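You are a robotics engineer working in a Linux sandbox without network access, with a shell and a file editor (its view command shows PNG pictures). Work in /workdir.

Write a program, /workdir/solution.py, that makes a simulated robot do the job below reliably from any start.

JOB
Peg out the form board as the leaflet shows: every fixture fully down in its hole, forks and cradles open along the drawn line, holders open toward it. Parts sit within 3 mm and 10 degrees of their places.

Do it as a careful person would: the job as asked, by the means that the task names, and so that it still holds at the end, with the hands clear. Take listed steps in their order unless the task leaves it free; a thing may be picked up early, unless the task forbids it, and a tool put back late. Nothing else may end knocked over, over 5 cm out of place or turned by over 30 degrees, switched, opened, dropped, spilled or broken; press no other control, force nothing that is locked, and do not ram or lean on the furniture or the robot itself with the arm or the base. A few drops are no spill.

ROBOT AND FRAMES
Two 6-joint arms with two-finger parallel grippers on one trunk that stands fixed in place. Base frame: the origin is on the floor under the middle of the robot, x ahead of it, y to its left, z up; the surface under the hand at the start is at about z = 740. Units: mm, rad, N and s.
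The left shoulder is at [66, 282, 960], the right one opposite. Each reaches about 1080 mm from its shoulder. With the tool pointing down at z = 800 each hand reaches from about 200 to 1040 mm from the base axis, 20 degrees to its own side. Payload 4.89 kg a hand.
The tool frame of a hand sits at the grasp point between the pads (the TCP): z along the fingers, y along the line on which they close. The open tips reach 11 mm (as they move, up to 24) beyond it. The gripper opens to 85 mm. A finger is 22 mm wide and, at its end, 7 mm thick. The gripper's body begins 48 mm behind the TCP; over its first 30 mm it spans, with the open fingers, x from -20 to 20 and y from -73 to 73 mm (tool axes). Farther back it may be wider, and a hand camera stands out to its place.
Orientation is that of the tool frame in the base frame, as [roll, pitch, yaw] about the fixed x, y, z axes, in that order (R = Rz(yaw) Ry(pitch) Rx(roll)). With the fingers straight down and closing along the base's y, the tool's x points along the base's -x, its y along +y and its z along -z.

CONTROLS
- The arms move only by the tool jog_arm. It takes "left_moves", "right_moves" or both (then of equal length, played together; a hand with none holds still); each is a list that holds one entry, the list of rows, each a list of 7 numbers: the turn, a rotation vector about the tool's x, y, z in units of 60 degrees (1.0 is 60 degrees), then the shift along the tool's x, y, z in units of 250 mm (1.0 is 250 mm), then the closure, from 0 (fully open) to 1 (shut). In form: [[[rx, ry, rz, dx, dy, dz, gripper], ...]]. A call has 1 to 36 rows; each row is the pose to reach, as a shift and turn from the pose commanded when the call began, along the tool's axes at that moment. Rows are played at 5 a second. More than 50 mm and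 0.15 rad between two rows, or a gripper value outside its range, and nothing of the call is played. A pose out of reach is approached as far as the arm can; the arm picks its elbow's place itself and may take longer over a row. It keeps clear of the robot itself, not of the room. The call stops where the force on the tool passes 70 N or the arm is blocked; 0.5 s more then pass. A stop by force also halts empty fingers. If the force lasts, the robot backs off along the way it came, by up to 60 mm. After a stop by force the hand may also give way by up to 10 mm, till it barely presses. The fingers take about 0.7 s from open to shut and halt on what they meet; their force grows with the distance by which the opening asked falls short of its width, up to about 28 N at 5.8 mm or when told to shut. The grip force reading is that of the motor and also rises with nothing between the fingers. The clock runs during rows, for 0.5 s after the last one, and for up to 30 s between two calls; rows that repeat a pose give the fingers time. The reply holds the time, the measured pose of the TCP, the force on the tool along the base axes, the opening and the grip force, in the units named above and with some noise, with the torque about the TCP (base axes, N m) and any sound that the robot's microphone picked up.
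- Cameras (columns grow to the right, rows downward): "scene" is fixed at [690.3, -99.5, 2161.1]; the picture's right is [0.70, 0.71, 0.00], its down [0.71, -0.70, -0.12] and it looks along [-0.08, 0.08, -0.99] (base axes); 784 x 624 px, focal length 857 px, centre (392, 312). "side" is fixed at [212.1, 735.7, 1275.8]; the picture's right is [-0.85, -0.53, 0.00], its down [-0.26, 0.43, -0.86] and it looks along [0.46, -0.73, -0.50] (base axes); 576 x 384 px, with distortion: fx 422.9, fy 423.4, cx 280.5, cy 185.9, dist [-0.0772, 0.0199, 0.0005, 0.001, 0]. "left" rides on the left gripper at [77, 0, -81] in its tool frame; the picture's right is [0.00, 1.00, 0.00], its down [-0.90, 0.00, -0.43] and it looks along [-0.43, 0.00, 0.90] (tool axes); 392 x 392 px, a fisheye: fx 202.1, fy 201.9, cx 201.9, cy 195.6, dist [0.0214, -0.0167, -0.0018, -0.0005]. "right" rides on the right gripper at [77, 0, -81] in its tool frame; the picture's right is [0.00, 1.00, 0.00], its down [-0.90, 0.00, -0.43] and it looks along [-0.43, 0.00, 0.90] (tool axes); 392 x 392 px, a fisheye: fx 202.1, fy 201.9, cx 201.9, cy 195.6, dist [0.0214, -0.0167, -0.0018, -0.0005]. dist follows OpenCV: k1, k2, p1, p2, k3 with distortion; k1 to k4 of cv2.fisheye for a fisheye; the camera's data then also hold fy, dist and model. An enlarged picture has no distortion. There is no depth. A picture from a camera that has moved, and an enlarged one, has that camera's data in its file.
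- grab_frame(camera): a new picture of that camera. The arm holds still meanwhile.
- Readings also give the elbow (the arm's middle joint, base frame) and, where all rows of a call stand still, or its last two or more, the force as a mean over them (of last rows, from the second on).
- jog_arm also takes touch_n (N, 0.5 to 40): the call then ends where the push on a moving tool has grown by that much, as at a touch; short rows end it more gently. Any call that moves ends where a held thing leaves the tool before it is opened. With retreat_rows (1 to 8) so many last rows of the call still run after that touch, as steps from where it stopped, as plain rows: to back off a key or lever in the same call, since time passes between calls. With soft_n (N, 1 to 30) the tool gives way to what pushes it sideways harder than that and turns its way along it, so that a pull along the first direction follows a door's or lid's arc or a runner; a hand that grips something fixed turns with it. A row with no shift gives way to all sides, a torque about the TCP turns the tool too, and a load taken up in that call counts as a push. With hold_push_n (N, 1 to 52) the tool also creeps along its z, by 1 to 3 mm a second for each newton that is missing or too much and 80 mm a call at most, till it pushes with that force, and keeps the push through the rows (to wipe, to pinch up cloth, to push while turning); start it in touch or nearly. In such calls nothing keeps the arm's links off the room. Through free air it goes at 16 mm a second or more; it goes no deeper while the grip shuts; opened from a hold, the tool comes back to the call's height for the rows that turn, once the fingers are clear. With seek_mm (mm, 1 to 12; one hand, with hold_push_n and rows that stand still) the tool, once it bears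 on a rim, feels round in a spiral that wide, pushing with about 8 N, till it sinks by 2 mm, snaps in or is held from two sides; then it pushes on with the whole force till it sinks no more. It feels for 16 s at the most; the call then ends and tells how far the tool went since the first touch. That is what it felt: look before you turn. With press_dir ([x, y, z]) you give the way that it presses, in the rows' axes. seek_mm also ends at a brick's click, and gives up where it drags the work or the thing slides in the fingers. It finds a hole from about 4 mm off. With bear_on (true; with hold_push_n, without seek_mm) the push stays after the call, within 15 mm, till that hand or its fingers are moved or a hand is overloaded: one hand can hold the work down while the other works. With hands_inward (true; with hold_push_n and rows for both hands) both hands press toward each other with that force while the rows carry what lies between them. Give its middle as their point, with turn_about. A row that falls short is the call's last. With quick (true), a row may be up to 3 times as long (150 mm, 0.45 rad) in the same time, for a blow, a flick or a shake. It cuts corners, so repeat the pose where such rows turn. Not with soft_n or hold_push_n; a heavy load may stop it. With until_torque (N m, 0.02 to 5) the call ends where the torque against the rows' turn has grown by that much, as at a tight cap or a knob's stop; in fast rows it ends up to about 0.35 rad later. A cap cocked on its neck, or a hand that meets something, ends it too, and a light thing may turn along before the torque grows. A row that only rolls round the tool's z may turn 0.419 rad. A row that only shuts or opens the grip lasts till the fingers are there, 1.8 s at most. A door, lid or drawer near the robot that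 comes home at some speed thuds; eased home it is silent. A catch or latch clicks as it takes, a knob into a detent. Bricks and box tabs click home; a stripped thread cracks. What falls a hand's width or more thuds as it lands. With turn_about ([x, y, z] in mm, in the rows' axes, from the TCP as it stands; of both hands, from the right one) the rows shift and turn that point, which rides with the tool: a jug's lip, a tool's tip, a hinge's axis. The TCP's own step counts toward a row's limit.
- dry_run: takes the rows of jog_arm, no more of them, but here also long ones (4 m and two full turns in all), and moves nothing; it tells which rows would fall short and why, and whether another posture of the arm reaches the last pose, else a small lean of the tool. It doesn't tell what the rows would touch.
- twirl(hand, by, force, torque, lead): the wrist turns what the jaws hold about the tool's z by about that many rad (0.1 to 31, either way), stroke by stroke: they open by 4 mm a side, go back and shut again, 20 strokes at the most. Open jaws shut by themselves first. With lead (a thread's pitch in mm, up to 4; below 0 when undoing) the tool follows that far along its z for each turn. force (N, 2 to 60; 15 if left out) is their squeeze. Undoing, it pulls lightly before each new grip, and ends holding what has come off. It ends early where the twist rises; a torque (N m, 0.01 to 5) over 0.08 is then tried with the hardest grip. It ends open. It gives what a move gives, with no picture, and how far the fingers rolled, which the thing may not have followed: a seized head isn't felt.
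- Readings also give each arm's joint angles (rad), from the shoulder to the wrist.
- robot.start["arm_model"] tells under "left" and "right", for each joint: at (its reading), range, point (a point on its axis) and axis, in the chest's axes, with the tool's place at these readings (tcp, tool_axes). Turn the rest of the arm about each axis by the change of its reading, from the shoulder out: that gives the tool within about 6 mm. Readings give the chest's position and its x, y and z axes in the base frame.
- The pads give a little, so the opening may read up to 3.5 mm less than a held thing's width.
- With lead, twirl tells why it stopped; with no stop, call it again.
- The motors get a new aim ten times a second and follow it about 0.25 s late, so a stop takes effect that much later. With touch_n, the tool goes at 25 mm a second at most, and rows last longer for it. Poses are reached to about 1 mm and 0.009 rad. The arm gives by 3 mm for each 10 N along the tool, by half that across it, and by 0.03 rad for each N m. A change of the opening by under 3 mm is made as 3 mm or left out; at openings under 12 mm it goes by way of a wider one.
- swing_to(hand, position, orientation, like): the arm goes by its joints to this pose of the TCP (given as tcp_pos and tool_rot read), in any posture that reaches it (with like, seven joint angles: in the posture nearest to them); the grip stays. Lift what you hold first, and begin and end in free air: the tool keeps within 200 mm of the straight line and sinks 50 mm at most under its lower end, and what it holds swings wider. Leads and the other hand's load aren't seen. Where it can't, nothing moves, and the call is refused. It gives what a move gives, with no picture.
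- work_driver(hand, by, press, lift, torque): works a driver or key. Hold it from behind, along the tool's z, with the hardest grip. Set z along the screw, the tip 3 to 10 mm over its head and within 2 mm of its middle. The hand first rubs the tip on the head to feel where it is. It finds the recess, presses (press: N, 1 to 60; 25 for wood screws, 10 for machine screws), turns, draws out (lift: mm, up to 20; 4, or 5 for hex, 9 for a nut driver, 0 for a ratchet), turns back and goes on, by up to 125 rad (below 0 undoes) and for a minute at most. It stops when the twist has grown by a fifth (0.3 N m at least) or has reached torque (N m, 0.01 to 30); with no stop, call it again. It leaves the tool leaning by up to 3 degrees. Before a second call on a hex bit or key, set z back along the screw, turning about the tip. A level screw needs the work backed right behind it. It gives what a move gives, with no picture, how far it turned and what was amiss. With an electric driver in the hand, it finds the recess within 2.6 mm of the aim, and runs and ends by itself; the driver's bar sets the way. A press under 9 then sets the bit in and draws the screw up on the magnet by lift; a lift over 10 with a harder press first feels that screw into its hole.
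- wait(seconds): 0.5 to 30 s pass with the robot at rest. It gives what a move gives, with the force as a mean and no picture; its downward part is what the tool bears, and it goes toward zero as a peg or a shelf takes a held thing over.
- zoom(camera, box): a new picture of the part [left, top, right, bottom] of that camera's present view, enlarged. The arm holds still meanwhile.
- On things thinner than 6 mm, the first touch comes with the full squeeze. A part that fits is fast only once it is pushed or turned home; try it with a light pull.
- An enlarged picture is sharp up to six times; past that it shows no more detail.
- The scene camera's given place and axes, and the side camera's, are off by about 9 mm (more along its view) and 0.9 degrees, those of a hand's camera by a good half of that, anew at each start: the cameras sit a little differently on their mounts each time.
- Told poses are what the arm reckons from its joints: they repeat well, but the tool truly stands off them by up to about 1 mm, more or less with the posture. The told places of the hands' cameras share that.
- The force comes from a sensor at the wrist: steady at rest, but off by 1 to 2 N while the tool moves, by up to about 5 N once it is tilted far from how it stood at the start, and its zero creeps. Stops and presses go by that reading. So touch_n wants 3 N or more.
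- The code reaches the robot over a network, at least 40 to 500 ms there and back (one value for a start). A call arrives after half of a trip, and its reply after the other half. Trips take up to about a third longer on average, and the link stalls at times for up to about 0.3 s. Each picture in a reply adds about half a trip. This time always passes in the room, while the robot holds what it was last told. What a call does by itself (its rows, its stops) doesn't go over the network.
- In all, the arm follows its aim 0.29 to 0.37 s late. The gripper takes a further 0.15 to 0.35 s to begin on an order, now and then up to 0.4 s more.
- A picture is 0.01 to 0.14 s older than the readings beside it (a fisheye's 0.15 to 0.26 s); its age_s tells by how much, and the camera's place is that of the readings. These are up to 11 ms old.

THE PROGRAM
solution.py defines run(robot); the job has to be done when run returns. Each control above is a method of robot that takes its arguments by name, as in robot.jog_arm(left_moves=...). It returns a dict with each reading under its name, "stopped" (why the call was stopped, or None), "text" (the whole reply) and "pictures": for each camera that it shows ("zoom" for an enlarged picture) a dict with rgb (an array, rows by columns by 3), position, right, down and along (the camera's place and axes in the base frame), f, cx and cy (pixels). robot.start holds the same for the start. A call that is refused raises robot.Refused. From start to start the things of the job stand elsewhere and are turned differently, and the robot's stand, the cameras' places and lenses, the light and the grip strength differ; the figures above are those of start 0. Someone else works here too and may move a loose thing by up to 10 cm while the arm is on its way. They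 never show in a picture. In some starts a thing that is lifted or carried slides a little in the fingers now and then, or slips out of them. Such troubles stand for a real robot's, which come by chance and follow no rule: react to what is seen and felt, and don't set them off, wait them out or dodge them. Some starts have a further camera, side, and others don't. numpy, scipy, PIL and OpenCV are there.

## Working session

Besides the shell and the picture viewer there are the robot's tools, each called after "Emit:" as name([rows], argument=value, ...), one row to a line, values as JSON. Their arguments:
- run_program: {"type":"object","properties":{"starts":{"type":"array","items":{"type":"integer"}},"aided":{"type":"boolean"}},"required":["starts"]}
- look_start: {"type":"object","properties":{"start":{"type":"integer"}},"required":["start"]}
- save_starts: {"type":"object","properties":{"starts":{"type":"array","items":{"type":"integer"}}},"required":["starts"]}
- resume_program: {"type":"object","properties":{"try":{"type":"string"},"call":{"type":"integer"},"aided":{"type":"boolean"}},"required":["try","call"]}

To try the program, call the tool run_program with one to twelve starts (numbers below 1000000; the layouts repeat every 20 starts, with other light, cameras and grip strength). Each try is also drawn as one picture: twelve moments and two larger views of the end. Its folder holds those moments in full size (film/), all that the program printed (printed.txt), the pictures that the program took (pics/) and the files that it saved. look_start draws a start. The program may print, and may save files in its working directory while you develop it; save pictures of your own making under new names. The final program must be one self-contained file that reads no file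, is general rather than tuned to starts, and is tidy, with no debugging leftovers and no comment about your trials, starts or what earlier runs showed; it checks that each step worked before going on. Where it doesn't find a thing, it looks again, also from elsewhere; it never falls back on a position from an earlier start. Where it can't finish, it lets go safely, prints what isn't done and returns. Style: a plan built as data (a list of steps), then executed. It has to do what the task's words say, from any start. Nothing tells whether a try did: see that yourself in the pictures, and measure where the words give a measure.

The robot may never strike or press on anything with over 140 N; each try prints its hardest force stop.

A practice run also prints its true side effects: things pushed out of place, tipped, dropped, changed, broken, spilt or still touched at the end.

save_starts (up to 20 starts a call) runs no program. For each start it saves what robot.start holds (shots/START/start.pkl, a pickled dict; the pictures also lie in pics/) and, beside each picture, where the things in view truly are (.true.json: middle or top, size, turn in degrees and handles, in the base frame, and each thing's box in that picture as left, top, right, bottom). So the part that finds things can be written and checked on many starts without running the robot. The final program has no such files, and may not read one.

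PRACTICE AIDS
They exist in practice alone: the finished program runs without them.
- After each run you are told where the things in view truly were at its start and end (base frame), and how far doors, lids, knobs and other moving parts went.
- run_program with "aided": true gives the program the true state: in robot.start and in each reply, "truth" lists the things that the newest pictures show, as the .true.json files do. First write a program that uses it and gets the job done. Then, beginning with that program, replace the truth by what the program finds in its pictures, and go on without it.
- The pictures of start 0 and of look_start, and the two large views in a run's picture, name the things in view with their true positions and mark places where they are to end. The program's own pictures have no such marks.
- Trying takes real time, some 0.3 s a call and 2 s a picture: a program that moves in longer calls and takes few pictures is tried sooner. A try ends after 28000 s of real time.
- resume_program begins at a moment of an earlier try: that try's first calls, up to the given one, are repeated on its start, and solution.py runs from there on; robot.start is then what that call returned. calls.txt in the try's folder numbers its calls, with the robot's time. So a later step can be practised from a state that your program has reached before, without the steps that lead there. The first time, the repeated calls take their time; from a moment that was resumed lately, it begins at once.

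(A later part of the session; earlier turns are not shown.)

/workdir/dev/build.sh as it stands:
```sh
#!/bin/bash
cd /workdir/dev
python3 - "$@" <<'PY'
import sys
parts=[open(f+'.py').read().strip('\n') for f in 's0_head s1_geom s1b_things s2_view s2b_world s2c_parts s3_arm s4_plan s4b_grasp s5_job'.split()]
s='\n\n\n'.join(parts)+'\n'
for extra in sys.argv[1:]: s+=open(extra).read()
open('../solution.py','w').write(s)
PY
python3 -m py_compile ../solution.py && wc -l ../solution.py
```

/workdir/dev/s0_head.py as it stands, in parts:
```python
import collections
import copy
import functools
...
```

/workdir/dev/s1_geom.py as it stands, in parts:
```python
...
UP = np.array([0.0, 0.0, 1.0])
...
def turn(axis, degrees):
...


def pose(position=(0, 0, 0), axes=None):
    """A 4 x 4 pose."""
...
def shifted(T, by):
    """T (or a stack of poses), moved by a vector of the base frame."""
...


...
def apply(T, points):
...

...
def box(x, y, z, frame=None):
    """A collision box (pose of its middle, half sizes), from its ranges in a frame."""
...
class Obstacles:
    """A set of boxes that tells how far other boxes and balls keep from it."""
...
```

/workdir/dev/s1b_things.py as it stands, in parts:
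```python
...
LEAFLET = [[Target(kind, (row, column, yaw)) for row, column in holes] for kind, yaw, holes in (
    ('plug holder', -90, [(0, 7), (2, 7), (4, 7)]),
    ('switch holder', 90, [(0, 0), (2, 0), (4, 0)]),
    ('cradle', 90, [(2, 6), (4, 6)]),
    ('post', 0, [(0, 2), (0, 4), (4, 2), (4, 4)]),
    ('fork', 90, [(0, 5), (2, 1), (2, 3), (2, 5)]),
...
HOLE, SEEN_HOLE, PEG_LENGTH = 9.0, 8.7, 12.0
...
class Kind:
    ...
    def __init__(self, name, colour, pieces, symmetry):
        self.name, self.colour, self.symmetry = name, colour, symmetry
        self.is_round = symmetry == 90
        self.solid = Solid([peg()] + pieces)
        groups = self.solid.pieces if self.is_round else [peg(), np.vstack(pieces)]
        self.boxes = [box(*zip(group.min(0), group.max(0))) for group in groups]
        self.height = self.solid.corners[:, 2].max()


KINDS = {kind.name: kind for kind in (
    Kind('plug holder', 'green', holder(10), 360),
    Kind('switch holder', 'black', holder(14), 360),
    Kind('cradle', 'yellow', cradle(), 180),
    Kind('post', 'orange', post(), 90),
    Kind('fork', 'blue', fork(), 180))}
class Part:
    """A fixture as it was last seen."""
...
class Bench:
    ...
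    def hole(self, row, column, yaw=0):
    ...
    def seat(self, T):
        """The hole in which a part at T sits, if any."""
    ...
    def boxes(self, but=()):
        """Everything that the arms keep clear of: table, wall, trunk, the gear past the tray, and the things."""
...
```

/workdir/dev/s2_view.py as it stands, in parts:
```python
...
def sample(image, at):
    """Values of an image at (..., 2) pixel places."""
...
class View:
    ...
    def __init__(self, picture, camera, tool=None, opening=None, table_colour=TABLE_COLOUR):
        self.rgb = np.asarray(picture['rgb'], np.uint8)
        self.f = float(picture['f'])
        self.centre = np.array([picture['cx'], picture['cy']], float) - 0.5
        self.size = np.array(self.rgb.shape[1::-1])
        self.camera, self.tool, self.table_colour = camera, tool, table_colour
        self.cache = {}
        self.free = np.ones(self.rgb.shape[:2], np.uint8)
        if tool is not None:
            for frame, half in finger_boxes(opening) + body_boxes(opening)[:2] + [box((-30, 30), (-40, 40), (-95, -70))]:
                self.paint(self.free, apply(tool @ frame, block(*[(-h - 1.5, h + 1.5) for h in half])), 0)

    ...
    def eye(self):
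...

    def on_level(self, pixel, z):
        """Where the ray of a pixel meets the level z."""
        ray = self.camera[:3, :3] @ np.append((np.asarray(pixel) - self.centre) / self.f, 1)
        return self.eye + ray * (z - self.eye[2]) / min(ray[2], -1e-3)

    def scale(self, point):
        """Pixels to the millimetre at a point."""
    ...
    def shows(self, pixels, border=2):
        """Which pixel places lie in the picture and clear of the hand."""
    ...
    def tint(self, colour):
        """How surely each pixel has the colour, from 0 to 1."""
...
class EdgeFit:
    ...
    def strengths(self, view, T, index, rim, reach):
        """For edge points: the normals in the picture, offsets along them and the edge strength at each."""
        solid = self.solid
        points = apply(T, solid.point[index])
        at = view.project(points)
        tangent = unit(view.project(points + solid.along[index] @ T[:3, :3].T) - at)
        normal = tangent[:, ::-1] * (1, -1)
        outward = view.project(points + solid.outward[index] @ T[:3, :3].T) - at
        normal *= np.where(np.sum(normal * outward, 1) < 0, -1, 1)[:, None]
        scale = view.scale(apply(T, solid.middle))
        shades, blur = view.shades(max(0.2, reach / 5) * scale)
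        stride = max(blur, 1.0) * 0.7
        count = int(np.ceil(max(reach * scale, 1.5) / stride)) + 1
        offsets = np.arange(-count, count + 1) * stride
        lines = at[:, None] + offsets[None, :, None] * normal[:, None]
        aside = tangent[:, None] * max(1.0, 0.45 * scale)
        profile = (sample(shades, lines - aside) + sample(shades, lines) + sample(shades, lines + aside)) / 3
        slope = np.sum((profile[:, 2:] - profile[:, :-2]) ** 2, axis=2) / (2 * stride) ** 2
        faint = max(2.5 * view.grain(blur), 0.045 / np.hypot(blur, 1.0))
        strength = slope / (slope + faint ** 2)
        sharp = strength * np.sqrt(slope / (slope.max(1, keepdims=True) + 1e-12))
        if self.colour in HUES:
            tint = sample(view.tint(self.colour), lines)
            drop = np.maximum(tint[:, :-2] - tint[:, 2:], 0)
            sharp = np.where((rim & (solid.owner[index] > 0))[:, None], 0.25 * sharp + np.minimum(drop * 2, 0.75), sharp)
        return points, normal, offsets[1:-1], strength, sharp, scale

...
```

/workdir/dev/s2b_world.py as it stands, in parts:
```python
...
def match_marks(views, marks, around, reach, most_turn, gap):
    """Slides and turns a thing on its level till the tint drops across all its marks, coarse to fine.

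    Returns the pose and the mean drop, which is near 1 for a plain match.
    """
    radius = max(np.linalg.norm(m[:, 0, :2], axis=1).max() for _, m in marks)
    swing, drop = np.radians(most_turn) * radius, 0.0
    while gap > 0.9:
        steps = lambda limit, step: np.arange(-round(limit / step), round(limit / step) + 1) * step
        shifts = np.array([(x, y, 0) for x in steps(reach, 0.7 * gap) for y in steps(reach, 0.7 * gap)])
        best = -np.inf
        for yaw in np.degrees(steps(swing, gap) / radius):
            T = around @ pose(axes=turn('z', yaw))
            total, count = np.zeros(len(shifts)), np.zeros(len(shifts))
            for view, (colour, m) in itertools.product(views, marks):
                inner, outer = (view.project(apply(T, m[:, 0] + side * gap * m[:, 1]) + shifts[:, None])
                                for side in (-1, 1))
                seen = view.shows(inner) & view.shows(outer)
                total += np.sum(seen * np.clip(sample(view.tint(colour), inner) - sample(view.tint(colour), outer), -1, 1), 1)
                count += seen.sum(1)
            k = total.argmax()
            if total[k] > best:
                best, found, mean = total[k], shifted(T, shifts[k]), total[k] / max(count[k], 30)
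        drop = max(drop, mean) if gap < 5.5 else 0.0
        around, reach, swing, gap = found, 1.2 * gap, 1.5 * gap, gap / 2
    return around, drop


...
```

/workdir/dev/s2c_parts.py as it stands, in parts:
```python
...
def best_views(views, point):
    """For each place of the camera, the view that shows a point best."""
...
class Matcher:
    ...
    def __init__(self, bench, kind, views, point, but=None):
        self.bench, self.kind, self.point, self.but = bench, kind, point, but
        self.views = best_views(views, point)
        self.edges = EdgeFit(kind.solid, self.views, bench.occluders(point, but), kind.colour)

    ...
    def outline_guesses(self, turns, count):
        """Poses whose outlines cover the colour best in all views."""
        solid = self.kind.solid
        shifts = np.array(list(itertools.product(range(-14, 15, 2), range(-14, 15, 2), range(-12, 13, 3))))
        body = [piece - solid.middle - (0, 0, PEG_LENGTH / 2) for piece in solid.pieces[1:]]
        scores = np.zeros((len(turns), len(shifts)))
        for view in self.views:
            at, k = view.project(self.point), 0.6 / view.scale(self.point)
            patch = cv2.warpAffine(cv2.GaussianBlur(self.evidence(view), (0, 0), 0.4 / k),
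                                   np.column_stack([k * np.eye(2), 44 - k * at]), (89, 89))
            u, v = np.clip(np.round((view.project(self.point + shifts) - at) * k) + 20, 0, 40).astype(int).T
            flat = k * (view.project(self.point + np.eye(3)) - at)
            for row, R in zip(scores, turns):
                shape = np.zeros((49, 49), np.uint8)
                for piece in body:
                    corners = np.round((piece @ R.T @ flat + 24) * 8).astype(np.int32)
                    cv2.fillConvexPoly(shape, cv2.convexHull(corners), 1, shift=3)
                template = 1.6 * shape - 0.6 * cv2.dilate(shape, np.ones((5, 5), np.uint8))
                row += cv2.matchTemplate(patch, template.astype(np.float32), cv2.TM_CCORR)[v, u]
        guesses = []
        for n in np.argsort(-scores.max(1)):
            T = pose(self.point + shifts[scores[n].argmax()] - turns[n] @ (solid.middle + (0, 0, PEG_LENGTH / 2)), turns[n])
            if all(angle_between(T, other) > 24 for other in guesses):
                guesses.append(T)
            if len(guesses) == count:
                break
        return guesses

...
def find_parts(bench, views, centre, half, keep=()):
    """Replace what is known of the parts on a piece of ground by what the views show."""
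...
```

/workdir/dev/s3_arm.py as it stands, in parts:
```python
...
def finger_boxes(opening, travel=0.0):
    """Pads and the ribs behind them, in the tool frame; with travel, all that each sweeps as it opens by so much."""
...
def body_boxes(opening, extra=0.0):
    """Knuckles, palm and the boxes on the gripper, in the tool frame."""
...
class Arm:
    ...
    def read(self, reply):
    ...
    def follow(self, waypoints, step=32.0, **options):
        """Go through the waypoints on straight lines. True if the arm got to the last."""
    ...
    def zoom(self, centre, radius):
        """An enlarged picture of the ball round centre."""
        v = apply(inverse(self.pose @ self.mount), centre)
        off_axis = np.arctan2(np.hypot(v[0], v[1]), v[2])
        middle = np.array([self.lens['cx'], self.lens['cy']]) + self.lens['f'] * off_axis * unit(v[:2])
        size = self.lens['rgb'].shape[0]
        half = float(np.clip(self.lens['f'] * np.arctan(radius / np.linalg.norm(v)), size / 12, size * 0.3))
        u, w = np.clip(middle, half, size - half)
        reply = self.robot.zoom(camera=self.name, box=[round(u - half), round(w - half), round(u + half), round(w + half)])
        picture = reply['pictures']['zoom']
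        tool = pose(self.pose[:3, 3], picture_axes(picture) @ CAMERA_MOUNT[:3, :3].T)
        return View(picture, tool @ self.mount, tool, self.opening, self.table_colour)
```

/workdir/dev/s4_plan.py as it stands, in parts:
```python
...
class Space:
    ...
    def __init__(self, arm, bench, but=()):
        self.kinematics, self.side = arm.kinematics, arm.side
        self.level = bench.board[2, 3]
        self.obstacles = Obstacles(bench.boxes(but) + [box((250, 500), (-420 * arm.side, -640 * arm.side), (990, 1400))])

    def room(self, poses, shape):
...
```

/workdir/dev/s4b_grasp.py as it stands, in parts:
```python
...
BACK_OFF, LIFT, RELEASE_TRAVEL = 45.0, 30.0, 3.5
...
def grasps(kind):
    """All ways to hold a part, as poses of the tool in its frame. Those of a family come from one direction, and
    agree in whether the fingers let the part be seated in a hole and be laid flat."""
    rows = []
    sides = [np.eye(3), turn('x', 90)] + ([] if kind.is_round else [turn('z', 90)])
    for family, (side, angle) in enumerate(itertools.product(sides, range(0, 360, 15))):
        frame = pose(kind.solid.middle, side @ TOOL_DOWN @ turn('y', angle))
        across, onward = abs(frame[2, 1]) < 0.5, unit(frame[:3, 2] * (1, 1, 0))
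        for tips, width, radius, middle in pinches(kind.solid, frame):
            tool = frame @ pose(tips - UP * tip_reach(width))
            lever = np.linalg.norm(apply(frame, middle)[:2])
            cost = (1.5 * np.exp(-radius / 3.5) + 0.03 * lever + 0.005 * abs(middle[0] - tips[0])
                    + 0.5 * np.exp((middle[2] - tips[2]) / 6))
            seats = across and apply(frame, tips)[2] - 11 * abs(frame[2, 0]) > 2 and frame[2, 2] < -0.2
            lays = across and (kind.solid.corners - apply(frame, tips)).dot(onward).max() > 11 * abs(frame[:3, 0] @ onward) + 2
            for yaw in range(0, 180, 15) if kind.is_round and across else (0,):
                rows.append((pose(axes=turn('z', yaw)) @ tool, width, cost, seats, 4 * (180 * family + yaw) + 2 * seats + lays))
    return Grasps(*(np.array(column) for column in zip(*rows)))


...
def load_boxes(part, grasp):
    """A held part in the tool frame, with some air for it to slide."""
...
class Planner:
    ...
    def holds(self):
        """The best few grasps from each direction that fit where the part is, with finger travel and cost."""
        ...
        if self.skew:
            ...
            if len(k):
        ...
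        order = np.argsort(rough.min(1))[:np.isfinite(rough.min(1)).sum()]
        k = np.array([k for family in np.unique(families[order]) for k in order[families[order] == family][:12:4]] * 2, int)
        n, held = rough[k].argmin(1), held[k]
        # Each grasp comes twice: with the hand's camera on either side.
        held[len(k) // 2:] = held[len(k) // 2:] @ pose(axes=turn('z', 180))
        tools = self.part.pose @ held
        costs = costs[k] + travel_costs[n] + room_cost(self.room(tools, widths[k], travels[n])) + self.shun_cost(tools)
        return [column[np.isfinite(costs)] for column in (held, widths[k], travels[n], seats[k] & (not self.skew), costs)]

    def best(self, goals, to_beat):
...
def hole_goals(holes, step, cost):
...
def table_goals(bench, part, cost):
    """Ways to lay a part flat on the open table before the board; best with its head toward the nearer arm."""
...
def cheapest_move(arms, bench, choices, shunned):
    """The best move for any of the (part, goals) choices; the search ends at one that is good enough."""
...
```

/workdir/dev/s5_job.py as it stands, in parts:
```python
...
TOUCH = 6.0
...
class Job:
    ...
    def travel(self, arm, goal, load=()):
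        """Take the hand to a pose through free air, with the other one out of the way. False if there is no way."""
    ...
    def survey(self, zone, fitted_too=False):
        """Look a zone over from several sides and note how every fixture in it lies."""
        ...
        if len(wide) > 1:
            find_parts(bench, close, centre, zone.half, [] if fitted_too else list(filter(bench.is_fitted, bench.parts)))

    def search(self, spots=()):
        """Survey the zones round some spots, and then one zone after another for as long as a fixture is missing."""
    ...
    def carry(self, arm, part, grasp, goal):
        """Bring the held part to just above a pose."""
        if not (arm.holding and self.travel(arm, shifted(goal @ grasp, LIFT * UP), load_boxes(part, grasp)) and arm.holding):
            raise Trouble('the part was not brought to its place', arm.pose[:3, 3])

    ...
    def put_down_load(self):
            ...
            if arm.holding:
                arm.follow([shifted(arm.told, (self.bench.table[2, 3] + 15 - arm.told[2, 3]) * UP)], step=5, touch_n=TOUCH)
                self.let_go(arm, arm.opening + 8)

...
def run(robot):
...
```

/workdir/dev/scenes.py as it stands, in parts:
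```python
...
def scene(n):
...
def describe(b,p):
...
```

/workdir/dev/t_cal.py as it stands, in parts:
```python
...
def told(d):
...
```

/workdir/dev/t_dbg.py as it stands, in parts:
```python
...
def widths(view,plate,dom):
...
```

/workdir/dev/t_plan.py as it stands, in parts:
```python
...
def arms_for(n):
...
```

```bash
cd /workdir/dev; mkdir -p ../dev_bak16 && cp s*.py ../dev_bak16/; python3 - <<'E'
def sub(f,*pairs):
    s=open(f).read()
    for a,b in pairs:
        assert s.count(a)==1,(f,a,s.count(a))
        s=s.replace(a,b)
    open(f,'w').write(s)
sub('s0_head.py',("import collections\n",'''"""Pegs out the form board as its leaflet shows.

The hands' cameras are calibrated on the board's holes and then survey the two racks and the table round them. Each
fixture is found by matching a model of it to pictures from several sides. A planner picks the arm and the grasp, and
regrasps by way of a spare hole or the open table where no single grasp will do. Every part is sighted before it is
gripped, in the fingers and in its hole, and whatever goes wrong leads to a new survey.

Units are millimetres, and degrees unless a rotation vector is meant. Poses are 4 x 4 matrices in the base frame.
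"""

import collections
'''))
sub('s1b_things.py',("        self.height = self.solid.corners[:, 2].max()\n",""))
sub('s2_view.py',
('''            for frame, half in finger_boxes(opening) + body_boxes(opening)[:2] + [box((-30, 30), (-40, 40), (-95, -70))]:
''','''            wrist = box((-30, 30), (-40, 40), (-95, -70))
            for frame, half in finger_boxes(opening) + body_boxes(opening)[:2] + [wrist]:
'''),
('''    def on_level(self, pixel, z):
        """Where the ray of a pixel meets the level z."""
        ray = self.camera[:3, :3] @ np.append((np.asarray(pixel) - self.centre) / self.f, 1)
        return self.eye + ray * (z - self.eye[2]) / min(ray[2], -1e-3)

''',''),
('''            sharp = np.where((rim & (solid.owner[index] > 0))[:, None], 0.25 * sharp + np.minimum(drop * 2, 0.75), sharp)
''','''            body_rim = rim & (solid.owner[index] > 0)
            sharp = np.where(body_rim[:, None], 0.25 * sharp + np.minimum(drop * 2, 0.75), sharp)
'''))
sub('s2b_world.py',
('''                seen = view.shows(inner) & view.shows(outer)
                total += np.sum(seen * np.clip(sample(view.tint(colour), inner) - sample(view.tint(colour), outer), -1, 1), 1)
''','''                seen, tint = view.shows(inner) & view.shows(outer), view.tint(colour)
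                total += np.sum(seen * np.clip(sample(tint, inner) - sample(tint, outer), -1, 1), 1)
'''))
sub('s2c_parts.py',
('''        self.bench, self.kind, self.point, self.but = bench, kind, point, but
        self.views = best_views(views, point)
''','''        self.bench, self.kind, self.point = bench, kind, point
        self.views = best_views(views, point) if len(views) > 1 else views
'''),
('''        body = [piece - solid.middle - (0, 0, PEG_LENGTH / 2) for piece in solid.pieces[1:]]
''','''        middle = solid.middle + (0, 0, PEG_LENGTH / 2)
        body = [piece - middle for piece in solid.pieces[1:]]
'''),
('''turns[n] @ (solid.middle + (0, 0, PEG_LENGTH / 2)), turns[n])''','''turns[n] @ middle, turns[n])'''))
sub('s3_arm.py',
('''        reply = self.robot.zoom(camera=self.name, box=[round(u - half), round(w - half), round(u + half), round(w + half)])
        picture = reply['pictures']['zoom']
''','''        window = [round(u - half), round(w - half), round(u + half), round(w + half)]
        picture = self.robot.zoom(camera=self.name, box=window)['pictures']['zoom']
'''))
sub('s4_plan.py',
('''        self.obstacles = Obstacles(bench.boxes(but) + [box((250, 500), (-420 * arm.side, -640 * arm.side), (990, 1400))])
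''','''        parked_arm = box((250, 500), (-420 * arm.side, -640 * arm.side), (990, 1400))
        self.obstacles = Obstacles(bench.boxes(but) + [parked_arm])
'''))
sub('s4b_grasp.py',
('''            lays = across and (kind.solid.corners - apply(frame, tips)).dot(onward).max() > 11 * abs(frame[:3, 0] @ onward) + 2
''','''            overhang = (kind.solid.corners - apply(frame, tips)).dot(onward).max()
            lays = across and overhang > 11 * abs(frame[:3, 0] @ onward) + 2
'''),
('''    for family, (side, angle) in enumerate(''','''    for direction, (side, angle) in enumerate('''),
('''                rows.append((pose(axes=turn('z', yaw)) @ tool, width, cost, seats, 4 * (180 * family + yaw) + 2 * seats + lays))
''','''                family = 4 * (180 * direction + yaw) + 2 * seats + lays
                rows.append((pose(axes=turn('z', yaw)) @ tool, width, cost, seats, family))
'''),
('''        k = np.array([k for family in np.unique(families[order]) for k in order[families[order] == family][:12:4]] * 2, int)
        n, held = rough[k].argmin(1), held[k]
        # Each grasp comes twice: with the hand's camera on either side.
''','''        leaders = [k for family in np.unique(families[order]) for k in order[families[order] == family][:12:4]]
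        # Each grasp comes twice: with the hand's camera on either side.
        k = np.array(2 * leaders, int)
        n, held = rough[k].argmin(1), held[k]
'''),
('''        return [column[np.isfinite(costs)] for column in (held, widths[k], travels[n], seats[k] & (not self.skew), costs)]
''','''        columns = held, widths[k], travels[n], seats[k] & (not self.skew), costs
        return [column[np.isfinite(costs)] for column in columns]
'''))
sub('s5_job.py',
('''            find_parts(bench, close, centre, zone.half, [] if fitted_too else list(filter(bench.is_fitted, bench.parts)))
''','''            trusted = [] if fitted_too else list(filter(bench.is_fitted, bench.parts))
            find_parts(bench, close, centre, zone.half, trusted)
'''),
('''        if not (arm.holding and self.travel(arm, shifted(goal @ grasp, LIFT * UP), load_boxes(part, grasp)) and arm.holding):
''','''        above = shifted(goal @ grasp, LIFT * UP)
        if not (arm.holding and self.travel(arm, above, load_boxes(part, grasp)) and arm.holding):
'''),
('''                arm.follow([shifted(arm.told, (self.bench.table[2, 3] + 15 - arm.told[2, 3]) * UP)], step=5, touch_n=TOUCH)
''','''                height = arm.told[2, 3] - self.bench.table[2, 3]
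                arm.follow([shifted(arm.told, (15 - height) * UP)], step=5, touch_n=TOUCH)
'''))
E
grep -n "on_level\|\.height\b" *.py | head; sed -n 300,400p s5_job.py
```

```text
                raise Trouble('the part slipped out of the fingers', *trouble.spots)
            self.shunned.append(goal.pose @ grasp)
            self.carry(arm, part, grasp, origin)
            self.lower(arm, origin @ grasp)
            self.let_go(arm, move.opening)
            raise Trouble(f'{trouble}; it was put back', origin[:3, 3], *trouble.spots)
        self.let_go(arm, move.width + 2 * RELEASE_TRAVEL)
        part.pose = self.bench.board @ place if goal.in_hole else shifted(goal.pose, -UP)
        self.check_placed(arm, part, goal.in_hole)

    def put_down_load(self):
        """Lower whatever a hand still holds till it touches, and let go of it."""
        for arm in self.arms:
            if arm.holding:
                height = arm.told[2, 3] - self.bench.table[2, 3]
                arm.follow([shifted(arm.told, (15 - height) * UP)], step=5, touch_n=TOUCH)
                self.let_go(arm, arm.opening + 8)

    # -- the steps of the leaflet

    def fit(self, targets):
        """Fill the targets of one step of the leaflet, looking again after whatever goes wrong."""
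        bench, spots, stuck = self.bench, (), False
        for _ in range(8 + 4 * len(targets)):
            tried = []
            try:
                if spots:
                    self.search(spots)
                    spots = ()
                if not bench.unfilled(targets):
                    return
                move = next_move(self.arms, bench, bench.unfilled(targets), self.shunned)
                if move is not None:
                    stuck, tried = False, [move.part.pose @ move.grasp]
                    self.carry_out(move)
                elif stuck:
                    return
                else:
                    stuck, spots = True, [bench.board[:3, 3]] + [
                        part.middle for part in bench.parts if part.kind.name == targets[0].kind]
            except Trouble as trouble:
                print(f'{targets[0].kind}: {trouble}')
                self.put_down_load()
                self.shunned += tried
                spots = trouble.spots

    def inspect(self):
        """Look at every fixture on the board anew, unless nothing was touched since the last time."""
        if not self.inspected:
            self.survey(BOARD_ZONE, fitted_too=True)
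            self.search()
            self.inspected = True

    def report(self):
        targets = [target for step in LEAFLET for target in step]
        undone = self.bench.unfilled(targets) if self.bench else targets
        for kind, (row, column, _) in undone:
            print(f'Not done: the {kind} in row {row + 1}, column {column + 1} from the right.')
        if not undone:
            print('The form board is pegged out.')


Step = collections.namedtuple('Step', 'name action arguments')


def make_plan():
    plan = [Step('park the hands', Job.park_both, ()), Step('find the board', Job.find_board, ())]
    for side in (-1, 1):
        plan += [Step('calibrate a camera', Job.learn_camera, (side,)),
                 Step('survey a rack', Job.survey, (RACK_ZONES[side],))]
    fitting = [Step(f'fit the {targets[0].kind}s', Job.fit, (targets,)) for targets in LEAFLET]
    inspection = [Step('inspect the board', Job.inspect, ())]
    # A step whose targets are filled does nothing, so the later rounds only mend what is amiss.
    return plan + [Step('search for missing fixtures', Job.search, ())] + fitting + 3 * (fitting + inspection)


def run(robot):
    job = Job(robot)
    for step in make_plan():
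        for _ in range(3):
            try:
                step.action(job, *step.arguments)
                break
            except (Trouble, robot.Refused) as trouble:
                print(f'Trying to {step.name}: {trouble}')
                job.put_down_load()
        else:
            break
    job.park_both()
    job.report()
```

```bash
cd /workdir/dev; python3 - <<'E'
s=open('s5_job.py').read()
a='''def run(robot):
    job = Job(robot)
'''
b='''def run(robot):
    """Works through the plan. A step that fails is tried again with empty hands; its third failure ends the work."""
    job = Job(robot)
'''
assert a in s
s=s.replace(a,b).replace("except (Trouble, robot.Refused) as trouble:","except Exception as trouble:")
open('s5_job.py','w').write(s)
E
./build.sh; awk 'length>120' ../solution.py; grep -n "open(\|pickle\|truth\|print(" ../solution.py; OMP_NUM_THREADS=1 timeout 500 python3 t_plan.py 1 9 | tail -8; OMP_NUM_THREADS=1 timeout 300 python3 t_hand2.py '016_start45' | tail -8; md5sum ../solution.py
```

```text
1852 ../solution.py
1803:                print(f'{targets[0].kind}: {trouble}')
1819:            print(f'Not done: the {kind} in row {row + 1}, column {column + 1} from the right.')
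1821:            print('The form board is pegged out.')
1847:                print(f'Trying to {step.name}: {trouble}')
   l pl:L89(113,204,-6) h-10 xz1.0 -> table(-205,81) c3.83 w20/30 tilt 0/0 tipz 29
   l pl:seat(-90,157,9) y-89 -> spare(90,67) c0.39 w22/32 tilt 0/0 tipz 7
   l sw:L89(-66,203,-6) h-12 xz1.0 -> table(-205,81) c5.68 w30/40 tilt 29/30 tipz 15
   r po:L57(103,-195,0) h88 xz-0.4 -> spare(-45,158) c1.67 w19/29 tilt 27/30 tipz 32
1 moves 27 left 1 74s
   l po:L58(-110,-197,0) h102 xz-0.3 -> spare(45,157) c1.54 w14/24 tilt 19/45 tipz 14
9 moves 24 left 0 28s
6_start45 48 post t0 c0 old (5.4 0.1 -18.1) new (5.4 0.1 -18.1) sw13 s83 o0.93 c0.99 true (5.4 0.3 -16.2) 13
a8ffb9cc430426b72a40f949241d7520  ../solution.py
```

```bash
cd /workdir/runs; grep -h "^MOVE" 016_start41/log.txt | cut -c1-120 | head -24; echo; python3 - <<'E'
import glob,re
order={'pl':0,'sw':1,'cr':2,'po':3,'fo':4}
for d in sorted(glob.glob('01[3-6]*')):
    try: L=[l.split() for l in open(d+'/log.txt') if l.startswith('MOVE')]
    except: continue
    seq=[l[3][:2] for l in L if '-> T(' in ' '.join(l)]
    o=[order[k] for k in seq]
    print(d, 'in order' if o==sorted(o) else ' '.join(seq), max(float(re.search(r' c(\d+\.\d+)',' '.join(l)).group(1)) for l in L) if L else '')
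E
```

```text
MOVE t199 l pl:L88(-164,344,-8) h-168 xz-0.0 -> table(-205,-9) c3.47 w22/32 tilt 1/0 tipz 11 cam 0
MOVE t275 l pl:L89(-104,418,-8) h-158 xz-0.0 -> table(-205,-9) c3.47 w22/32 tilt 0/0 tipz 11 cam 0
MOVE t121 r pl:L90(-205,0,-8) h89 xz0.0 -> T(0,158) c1.77 w22/32 tilt 30/60 tipz 15 cam -87
MOVE t350 l pl:L89(155,314,-8) h-40 xz-0.0 -> table(-205,81) c3.49 w22/32 tilt 1/0 tipz 11 cam 0
MOVE t438 l pl:L89(-205,90,-8) h90 xz-0.0 -> T(-90,158) c1.79 w22/32 tilt 30/60 tipz 15 cam -87
MOVE t473 l pl:seat(-90,158,9) y89 -> T(90,158) c0.36 w20/30 tilt 0/0 tipz 7 cam 0
MOVE t514 l pl:seat(90,157,9) y90 -> T(-90,158) c0.37 w22/32 tilt 0/0 tipz 7 cam 0
MOVE t552 l pl:L89(114,205,-7) h-10 xz1.0 -> table(-205,81) c3.79 w20/30 tilt 1/0 tipz 29 cam 0
MOVE t405 r pl:L89(-205,89,-7) h90 xz1.0 -> T(90,158) c1.60 w20/30 tilt 45/45 tipz 15 cam -71
MOVE t600 l pl:L89(-181,-54,-8) h86 xz-0.0 -> spare(45,158) c2.58 w22/32 tilt 30/60 tipz 17 cam 87
MOVE t706 l pl:seat(45,157,9) y179 -> T(90,158) c0.32 w20/30 tilt 0/0 tipz 9 cam 0
MOVE t738 l pl:seat(-90,158,9) y-89 -> spare(90,68) c0.36 w22/32 tilt 0/0 tipz 9 cam 0
MOVE t780 l sw:seat(85,295,12) y179 -> T(-90,-158) c0.32 w28/38 tilt 0/0 tipz 7 cam 0
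MOVE t818 l sw:L89(3,413,-7) h54 xz-1.0 -> spare(90,-112) c2.44 w28/38 tilt 45/45 tipz 17 cam -71
MOVE t871 l sw:seat(91,-113,9) y1 -> T(0,-157) c0.36 w28/38 tilt 0/0 tipz 7 cam 0
MOVE t903 l sw:L90(-66,204,-7) h-12 xz1.0 -> table(-205,81) c5.85 w16/26 tilt 60/60 tipz 8 cam 87
MOVE t945 l sw:L90(-205,89,-7) h90 xz1.0 -> spare(90,-113) c2.45 w28/38 tilt 45/45 tipz 15 cam 71
MOVE t976 l sw:L90(-94,-45,11) h156 xz1.0 -> spare(90,-113) c2.45 w28/38 tilt 45/45 tipz 15 cam 71
MOVE t1028 r po:L57(104,-196,0) h88 xz-0.4 -> spare(-45,157) c1.64 w14/24 tilt 13/45 tipz 13 cam -71
MOVE t1092 l sw:seat(90,-112,9) y90 -> T(90,-158) c0.54 w28/38 tilt 15/15 tipz 12 cam -26
MOVE t1175 l cr:seat(-82,295,10) y90 -> T(0,112) c0.41 w21/31 tilt 0/0 tipz 8 cam 0
MOVE t1211 l cr:seat(-27,245,11) y0 -> T(90,113) c0.37 w21/31 tilt 0/0 tipz 8 cam 0
MOVE t1147 r po:up(17,-213,9) y-4 -> T(90,-68) c1.01 w19/29 tilt 0/0 tipz 18 cam 0
MOVE t1293 r po:up(-45,-211,9) y36 -> T(-90,-68) c1.05 w19/29 tilt 0/0 tipz 18 cam 0

013_start1 in order 6.35
013_start2 in order 4.53
013_start3 in order 6.49
013_start5 in order 3.75
014_start24 in order 3.58
014_start26 in order 3.79
014_start27 pl pl pl sw sw sw cr cr po po po po fo fo fo fo fo fo fo pl pl sw sw sw sw 5.19
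014_start28 in order 4.68
014_start29 in order 3.65
014_start30 in order 4.64
014_start31 in order 3.67
014_start32 in order 3.72
015_start33 in order 
015_start34 in order 4.86
015_start35 in order 3.34
015_start36 in order 3.69
015_start37 in order 3.73
015_start38 in order 3.76
015_start39 in order 4.21
015_start47 in order 2.5
016_start33 in order 3.52
016_start40 in order 4.25
016_start41 pl pl pl pl pl pl sw sw sw cr cr po po po po fo fo fo fo fo fo fo pl 5.85
016_start42 in order 3.68
016_start43 in order 5.91
016_start44 in order 3.46
016_start45 in order 4.16
016_start46 in order 3.79
```

```bash
cd /workdir/dev; grep -n -A9 "^MOVE t438\|^MOVE t473" ../runs/016_start41/log.txt | cut -c1-130; cat t_keep.py scenes.py; cat > t_early.py <<'E'
from t_plan import *
for n in map(int,sys.argv[1:]):
    b=scene(n);arms=arms_for(n)
    for p in list(b.parts):
        k=[i for i,s in enumerate(LEAFLET) if s[0].kind==p.kind.name][0]
        earlier=[t for s in LEAFLET[:k+1] for t in s]
        d=min(np.linalg.norm((b.hole(*t.place)[:3,3]-p.middle)[:2]) for t in earlier)
        if b.seat(p.pose) is not None or d>80: continue
        used = {target.place[:2] for step in LEAFLET for target in step}
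        spare = [b.hole(*place) for place in itertools.product(range(5), range(8)) if place not in used]
        res=[]
        for filled in ([],[t for s in LEAFLET[:k] for t in s]):
            c=copy.copy(b);kinds={t.kind for t in filled}
            c.parts=[q for q in b.parts if q.kind.name not in kinds]+[Part(KINDS[t.kind],b.hole(*t.place)) for t in filled]
            m=cheapest_move(arms,c,[(p,hole_goals(spare,90,lambda h:0.7)+table_goals(c,p,2.8))],[])
            res.append('%.2f %s'%(m.cost,'hole' if m.goal.in_hole else 'table') if m else 'none')
        print(n,describe(b,p),'d%.0f'%d,res,flush=True)
E
OMP_NUM_THREADS=1 timeout 550 python3 t_early.py 0 1 2 3 4 5 6 7 8 9 > /tmp/p1.txt & OMP_NUM_THREADS=1 timeout 550 python3 t_early.py 10 11 12 13 14 15 16 17 18 19 > /tmp/p2.txt; wait; cat /tmp/p1.txt /tmp/p2.txt
```

```text
25:MOVE t438 l pl:L89(-205,90,-8) h90 xz-0.0 -> T(-90,158) c1.79 w22/32 tilt 30/60 tipz 15 cam -87
26-  look#11 s55 o0.96 c0.99 (0.0,-0.2,0.0)r(-0.0,-0.0,-0.0) 
27-  grip at (-0.3,-0.4,-0.2)r(-0.2,0.3,0.2) w32.0 
28-  board (0.0,0.4,0.0) 0.02 2
29-  hand w21.9 #12 s37 o0.79 c0.99 (0.4,-0.1,0.3)r(-0.0,0.0,-0.0) 
30-      TRUE (-0.5,0.4,0.3) tilt 1 
31-  lower (0.1,0.3,0.2) 
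32-  look#13 s46 o0.97 c0.99 (0.5,0.2,0.1)r(0.0,0.0,-0.2) 
33:MOVE t473 l pl:seat(-90,158,9) y89 -> T(90,158) c0.36 w20/30 tilt 0/0 tipz 7 cam 0
34-  look#14 s49 o0.86 c0.92 (-0.8,-0.4,-0.0)r(-0.0,-0.0,0.6) 
35-  grip at (-0.6,-0.1,-0.7)r(0.1,-0.0,-0.1) w28.7 
36-  board (-0.3,-0.2,0.0) -0.06 4
37-  hand w20.1 #15 s35 o0.77 c0.91 (0.6,-0.3,0.4)r(-0.0,-0.0,-0.0) 
38-      TRUE (0.4,-0.2,0.6) tilt 0 
39-  lower (0.0,0.4,0.3) 
40-  look#16 s76 o0.92 c1.00 (-0.3,-0.0,-0.1)r(-0.0,0.0,0.3) 
41-MOVE t514 l pl:seat(90,157,9) y90 -> T(-90,158) c0.37 w22/32 tilt 0/0 tipz 7 cam 0
42-  look#17 s68 o0.93 c1.00 (-0.0,-0.4,-0.0)r(0.0,-0.0,0.1) 
from devlib import *
# usage: t_keep.py run n n n ...   (raw, fit) pairs
K=keep(sys.argv[1]);ims=[]
for n in map(int,sys.argv[2:]):
    k=K[n];v=kview(k['views'][0]);kind=KINDS[k['kind']];mid=apply(k['after'],kind.solid.middle)
    raw=cv2.resize(v.rgb[:,:,::-1],None,fx=3,fy=3,interpolation=cv2.INTER_CUBIC)
    g=(255*(raw/255.)**0.7).astype(np.uint8)
    ims.append(crop(g,v,mid,36,up=3,out=320))
    ims.append(crop(overlay(v,kind.solid,k['after'],img=g.copy(),up=3,fit=EdgeFit(kind.solid,[v],held=k['tag'][0]=='h')),v,mid,36,up=3,out=320))
    print(n,k['tag'],k['kind'],v.rgb.shape,'px/mm %.1f'%v.scale(mid))
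mont(ims,'/tmp/a.png',4)
from devlib import *
SC={**pickle.load(open(D+'/sc_a.pkl','rb')),**pickle.load(open(D+'/sc_b.pkl','rb'))}
def scene(n):
    s=SC[n];b=Bench(s['board']);b.racks,b.tray,b.leaflet=s['racks'],s['tray'],s['leaflet']
    b.parts=[Part(KINDS[k],T) for k,T in s['parts']]
    return b
def hdg(v): return np.degrees(np.arctan2(v[1],v[0]))
def describe(b,p):
    T=p.pose;rel=apply(inverse(b.board),p.middle)
    st='seat' if b.seat(T) is not None else 'up' if lean(T)<8 else 'L%d'%lean(T)
    return '%s:%s(%d,%d,%d)%s'%(p.kind.name[:2],st,*rel,' y%d'%hdg(T[:3,0]) if lean(T)<8 else ' h%d xz%.1f'%(hdg(T[:3,2]),T[2,0]))
if __name__=='__main__':
    for n in range(20):
        b=scene(n);print(n,len(b.parts),b.board[:2,3].round(),' '.join(describe(b,p) for p in b.parts if b.seat(p.pose) is None))
0 po:up(-102,-212,7) y42 d56 ['1.72 hole', '1.73 hole']
0 po:up(61,-211,8) y64 d61 ['1.72 hole', '1.72 hole']
1 pl:L89(113,204,-6) h-10 xz1.0 d52 ['3.83 table', '3.83 table']
1 sw:L89(-66,203,-6) h-12 xz1.0 d52 ['5.64 table', 'none']
1 po:up(-46,-210,9) y35 d69 ['1.75 hole', '1.75 hole']
1 po:L57(103,-195,0) h88 xz-0.4 d40 ['2.35 hole', '2.38 hole']
1 po:up(16,-212,9) y42 d57 ['1.72 hole', '1.72 hole']
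2 pl:up(-119,226,3) y-128 d75 ['1.12 hole', '1.12 hole']
2 cr:L52(73,203,-3) h-98 xz0.1 d49 ['1.73 hole', '2.18 hole']
2 sw:L45(-76,202,0) h-95 xz0.0 d47 ['1.55 hole', '1.67 hole']
2 po:up(119,-213,8) y30 d63 ['1.72 hole', '1.72 hole']
3 pl:up(-119,216,4) y-164 d66 ['1.10 hole', '1.10 hole']
4 pl:up(82,210,3) y71 d54 ['1.14 hole', '1.14 hole']
5 sw:L89(13,200,-4) h-20 xz0.0 d45 ['3.40 hole', '3.55 hole']
5 sw:up(119,220,2) y-12 d69 ['1.05 hole', '1.05 hole']
6 sw:L50(-63,203,-1) h-54 xz0.8 d53 ['1.80 hole', '1.88 hole']
6 po:up(100,-211,8) y10 d54 ['1.72 hole', '1.72 hole']
7 sw:L51(101,202,-2) h-75 xz0.8 d46 ['1.69 hole', '1.95 hole']
7 po:L56(-60,-196,0) h96 xz-0.8 d49 ['2.30 hole', '2.32 hole']
7 po:L56(63,-197,0) h96 xz-0.1 d48 ['2.26 hole', '2.29 hole']
8 cr:L88(3,201,-7) h-24 xz-0.0 d44 ['4.67 table', '4.67 table']
8 po:up(-78,-213,8) y17 d57 ['1.72 hole', '1.72 hole']
9 pl:L93(122,219,-6) h-2 xz0.0 d69 ['3.48 table', '3.48 table']
9 po:L58(-110,-197,0) h102 xz-0.3 d45 ['2.21 hole', '2.21 hole']
9 po:L59(94,-205,0) h-103 xz0.3 d49 ['2.09 hole', '2.10 hole']
10 pl:L51(88,201,-3) h-93 xz0.8 d44 ['1.64 hole', '1.64 hole']
10 cr:L89(-15,202,-7) h-23 xz-0.0 d48 ['4.63 table', '4.63 table']
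11 pl:L89(72,204,-7) h-98 xz-0.0 d50 ['3.39 hole', '3.39 hole']
11 po:up(69,-210,8) y63 d57 ['1.72 hole', '1.72 hole']
12 po:up(14,-212,8) y69 d57 ['1.71 hole', '1.71 hole']
12 po:up(118,-230,8) y56 d79 ['1.72 hole', '1.72 hole']
13 pl:L51(16,201,-2) h-88 xz-0.0 d47 ['1.73 hole', '1.73 hole']
13 sw:L90(-139,203,-6) h-144 xz-1.0 d68 ['3.38 table', '3.50 table']
13 sw:L50(102,201,-2) h-98 xz0.8 d46 ['3.58 hole', '3.58 hole']
14 cr:L90(-30,204,-7) h-28 xz-0.0 d56 ['5.02 table', '5.02 table']
14 po:up(-86,-211,8) y54 d54 ['1.71 hole', '1.71 hole']
15 pl:L50(62,201,-2) h-85 xz-0.8 d52 ['1.77 hole', '1.77 hole']
15 pl:L50(104,201,-2) h-90 xz0.8 d47 ['1.85 hole', '1.85 hole']
15 sw:L50(-70,200,-1) h-73 xz-0.8 d47 ['1.76 hole', '1.80 hole']
15 po:up(-117,-210,8) y30 d60 ['1.72 hole', '1.72 hole']
15 po:L56(28,-196,0) h90 xz-0.8 d48 ['2.29 hole', '2.29 hole']
15 po:up(63,-214,8) y73 d63 ['1.71 hole', '1.71 hole']
16 sw:up(-92,223,2) y27 d66 ['1.16 hole', '1.16 hole']
16 sw:L89(130,213,-7) h2 xz-1.0 d69 ['3.41 table', '3.41 table']
16 po:up(-118,-225,9) y17 d74 ['1.72 hole', '1.72 hole']
17 sw:up(-119,218,3) y137 d67 ['1.14 hole', '1.14 hole']
18 cr:up(116,220,1) y41 d68 ['1.22 hole', '1.22 hole']
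18 po:up(-119,-217,8) y64 d66 ['1.72 hole', '1.72 hole']
19 cr:L90(100,202,-3) h-15 xz0.3 d47 ['3.90 table', '3.90 table']
```

```bash
cd /workdir/dev; sed -n 1,60p ../runs/016_start41/log.txt | cut -c1-120; OMP_NUM_THREADS=1 python3 t_keep.py 016_start41 11 12 13 14 16 17
```

```text
SURVEY#0 [  15. -315.] 24 parts 0 -> 11 fitted 0 []
SURVEY#1 [ 15. 315.] 24 parts 11 -> 19 fitted 0 []
MOVE t199 l pl:L88(-164,344,-8) h-168 xz-0.0 -> table(-205,-9) c3.47 w22/32 tilt 1/0 tipz 11 cam 0
  look#2 s-74 o0.03 c0.00 (0.1,-0.3,0.0)r(0.0,-0.0,0.3) NOT PLAIN
  TROUBLE the part was not where it had been [[-164.0, 344.0, -8.0]]
SURVEY#3 [ 15. 315.] 24 parts 19 -> 19 fitted 0 ['pl:L89(-104,418,-8) h-158 xz-0.0']
MOVE t275 l pl:L89(-104,418,-8) h-158 xz-0.0 -> table(-205,-9) c3.47 w22/32 tilt 0/0 tipz 11 cam 0
  look#4 s73 o0.94 c1.00 (-0.0,0.2,0.0)r(0.0,-0.0,0.4) 
  grip at (0.0,0.1,0.3)r(-0.1,-0.0,0.1) w31.6 
  lower (-0.3,-0.2,-1.1) 
  look#5 s67 o0.93 c1.00 (-0.5,-0.1,-0.0)r(-0.0,-0.0,-0.2) 
MOVE t121 r pl:L90(-205,0,-8) h89 xz0.0 -> T(0,158) c1.77 w22/32 tilt 30/60 tipz 15 cam -87
  look#6 s54 o0.96 c0.99 (0.9,-0.1,0.0)r(-0.0,0.0,0.2) 
  grip at (-0.3,0.2,-0.3)r(-0.1,-0.2,0.2) w32.0 
  board (0.4,-0.1,0.0) 0.07 3
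  hand w21.9 #7 s62 o0.89 c0.99 (1.2,-0.3,0.5)r(-0.1,1.0,-0.1) 
      TRUE (2.7,-0.2,-0.3) tilt 4 SLID
  lower (1.2,0.3,1.6) stop
  look#8 s45 o0.95 c0.99 (0.4,0.2,0.6)r(0.0,0.2,-1.3) 
MOVE t350 l pl:L89(155,314,-8) h-40 xz-0.0 -> table(-205,81) c3.49 w22/32 tilt 1/0 tipz 11 cam 0
  look#9 s78 o0.90 c0.99 (-0.5,-0.3,-0.0)r(-0.0,0.0,0.9) 
  grip at (-0.1,0.4,0.2)r(0.4,-0.0,0.3) w32.0 
  lower (0.1,-0.5,0.8) stop
  look#10 s78 o0.90 c0.99 (0.5,-0.5,-0.0)r(0.0,0.0,-0.0) 
MOVE t438 l pl:L89(-205,90,-8) h90 xz-0.0 -> T(-90,158) c1.79 w22/32 tilt 30/60 tipz 15 cam -87
  look#11 s55 o0.96 c0.99 (0.0,-0.2,0.0)r(-0.0,-0.0,-0.0) 
  grip at (-0.3,-0.4,-0.2)r(-0.2,0.3,0.2) w32.0 
  board (0.0,0.4,0.0) 0.02 2
  hand w21.9 #12 s37 o0.79 c0.99 (0.4,-0.1,0.3)r(-0.0,0.0,-0.0) 
      TRUE (-0.5,0.4,0.3) tilt 1 
  lower (0.1,0.3,0.2) 
  look#13 s46 o0.97 c0.99 (0.5,0.2,0.1)r(0.0,0.0,-0.2) 
MOVE t473 l pl:seat(-90,158,9) y89 -> T(90,158) c0.36 w20/30 tilt 0/0 tipz 7 cam 0
  look#14 s49 o0.86 c0.92 (-0.8,-0.4,-0.0)r(-0.0,-0.0,0.6) 
  grip at (-0.6,-0.1,-0.7)r(0.1,-0.0,-0.1) w28.7 
  board (-0.3,-0.2,0.0) -0.06 4
  hand w20.1 #15 s35 o0.77 c0.91 (0.6,-0.3,0.4)r(-0.0,-0.0,-0.0) 
      TRUE (0.4,-0.2,0.6) tilt 0 
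  lower (0.0,0.4,0.3) 
  look#16 s76 o0.92 c1.00 (-0.3,-0.0,-0.1)r(-0.0,0.0,0.3) 
MOVE t514 l pl:seat(90,157,9) y90 -> T(-90,158) c0.37 w22/32 tilt 0/0 tipz 7 cam 0
  look#17 s68 o0.93 c1.00 (-0.0,-0.4,-0.0)r(0.0,-0.0,0.1) 
  grip at (-0.4,-0.2,-0.5)r(0.1,0.1,0.1) w32.0 
  board (-0.4,0.2,0.0) -0.05 4
  hand w21.9 #18 s66 o0.85 c1.00 (0.4,-0.2,0.4)r(-0.0,-0.0,-0.0) 
      TRUE (1.1,-0.0,0.4) tilt 1 
  lower (0.0,0.1,0.2) stop
  look#19 s69 o0.95 c1.00 (-0.0,0.3,-0.2)r(-0.0,0.1,0.2) 
MOVE t552 l pl:L89(114,205,-7) h-10 xz1.0 -> table(-205,81) c3.79 w20/30 tilt 1/0 tipz 29 cam 0
  look#20 s114 o0.95 c0.99 (-0.6,-0.5,-0.0)r(-0.0,0.0,-0.1) 
  grip at (-0.2,-0.3,0.3)r(0.1,-0.3,-0.4) w28.7 
  lower (-0.3,0.6,-0.5) 
  look#21 s98 o0.91 c0.99 (0.1,-0.2,-0.0)r(0.0,0.0,0.1) 
MOVE t405 r pl:L89(-205,89,-7) h90 xz1.0 -> T(90,158) c1.60 w20/30 tilt 45/45 tipz 15 cam -71
  look#22 s110 o0.94 c1.00 (0.1,-0.3,-0.0)r(-0.0,0.0,-0.0) 
  grip at (-0.2,-0.2,0.0)r(-0.2,0.4,-0.2) w28.7 
    play [] t628 z0.4 w0.0  the held thing left the tool; the commanded pose 
  TROUBLE the part slipped out of the fingers [[-154.0, -110.0, 61.0]]
SURVEY#23 [-235. -130.] 16 parts 18 -> 19 fitted 2 ['pl:L89(-181,-54,-8) h86 xz-0.0']
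MOVE t600 l pl:L89(-181,-54,-8) h86 xz-0.0 -> spare(45,158) c2.58 w22/32 tilt 30/60 tipz 17 cam 87
11 look plug holder (392, 392, 3) px/mm 4.2
12 hand w21.9  plug holder (392, 392, 3) px/mm 2.8
13 look plug holder (392, 392, 3) px/mm 4.2
14 look plug holder (392, 392, 3) px/mm 4.2
16 look plug holder (392, 392, 3) px/mm 4.2
17 look plug holder (392, 392, 3) px/mm 4.2
```

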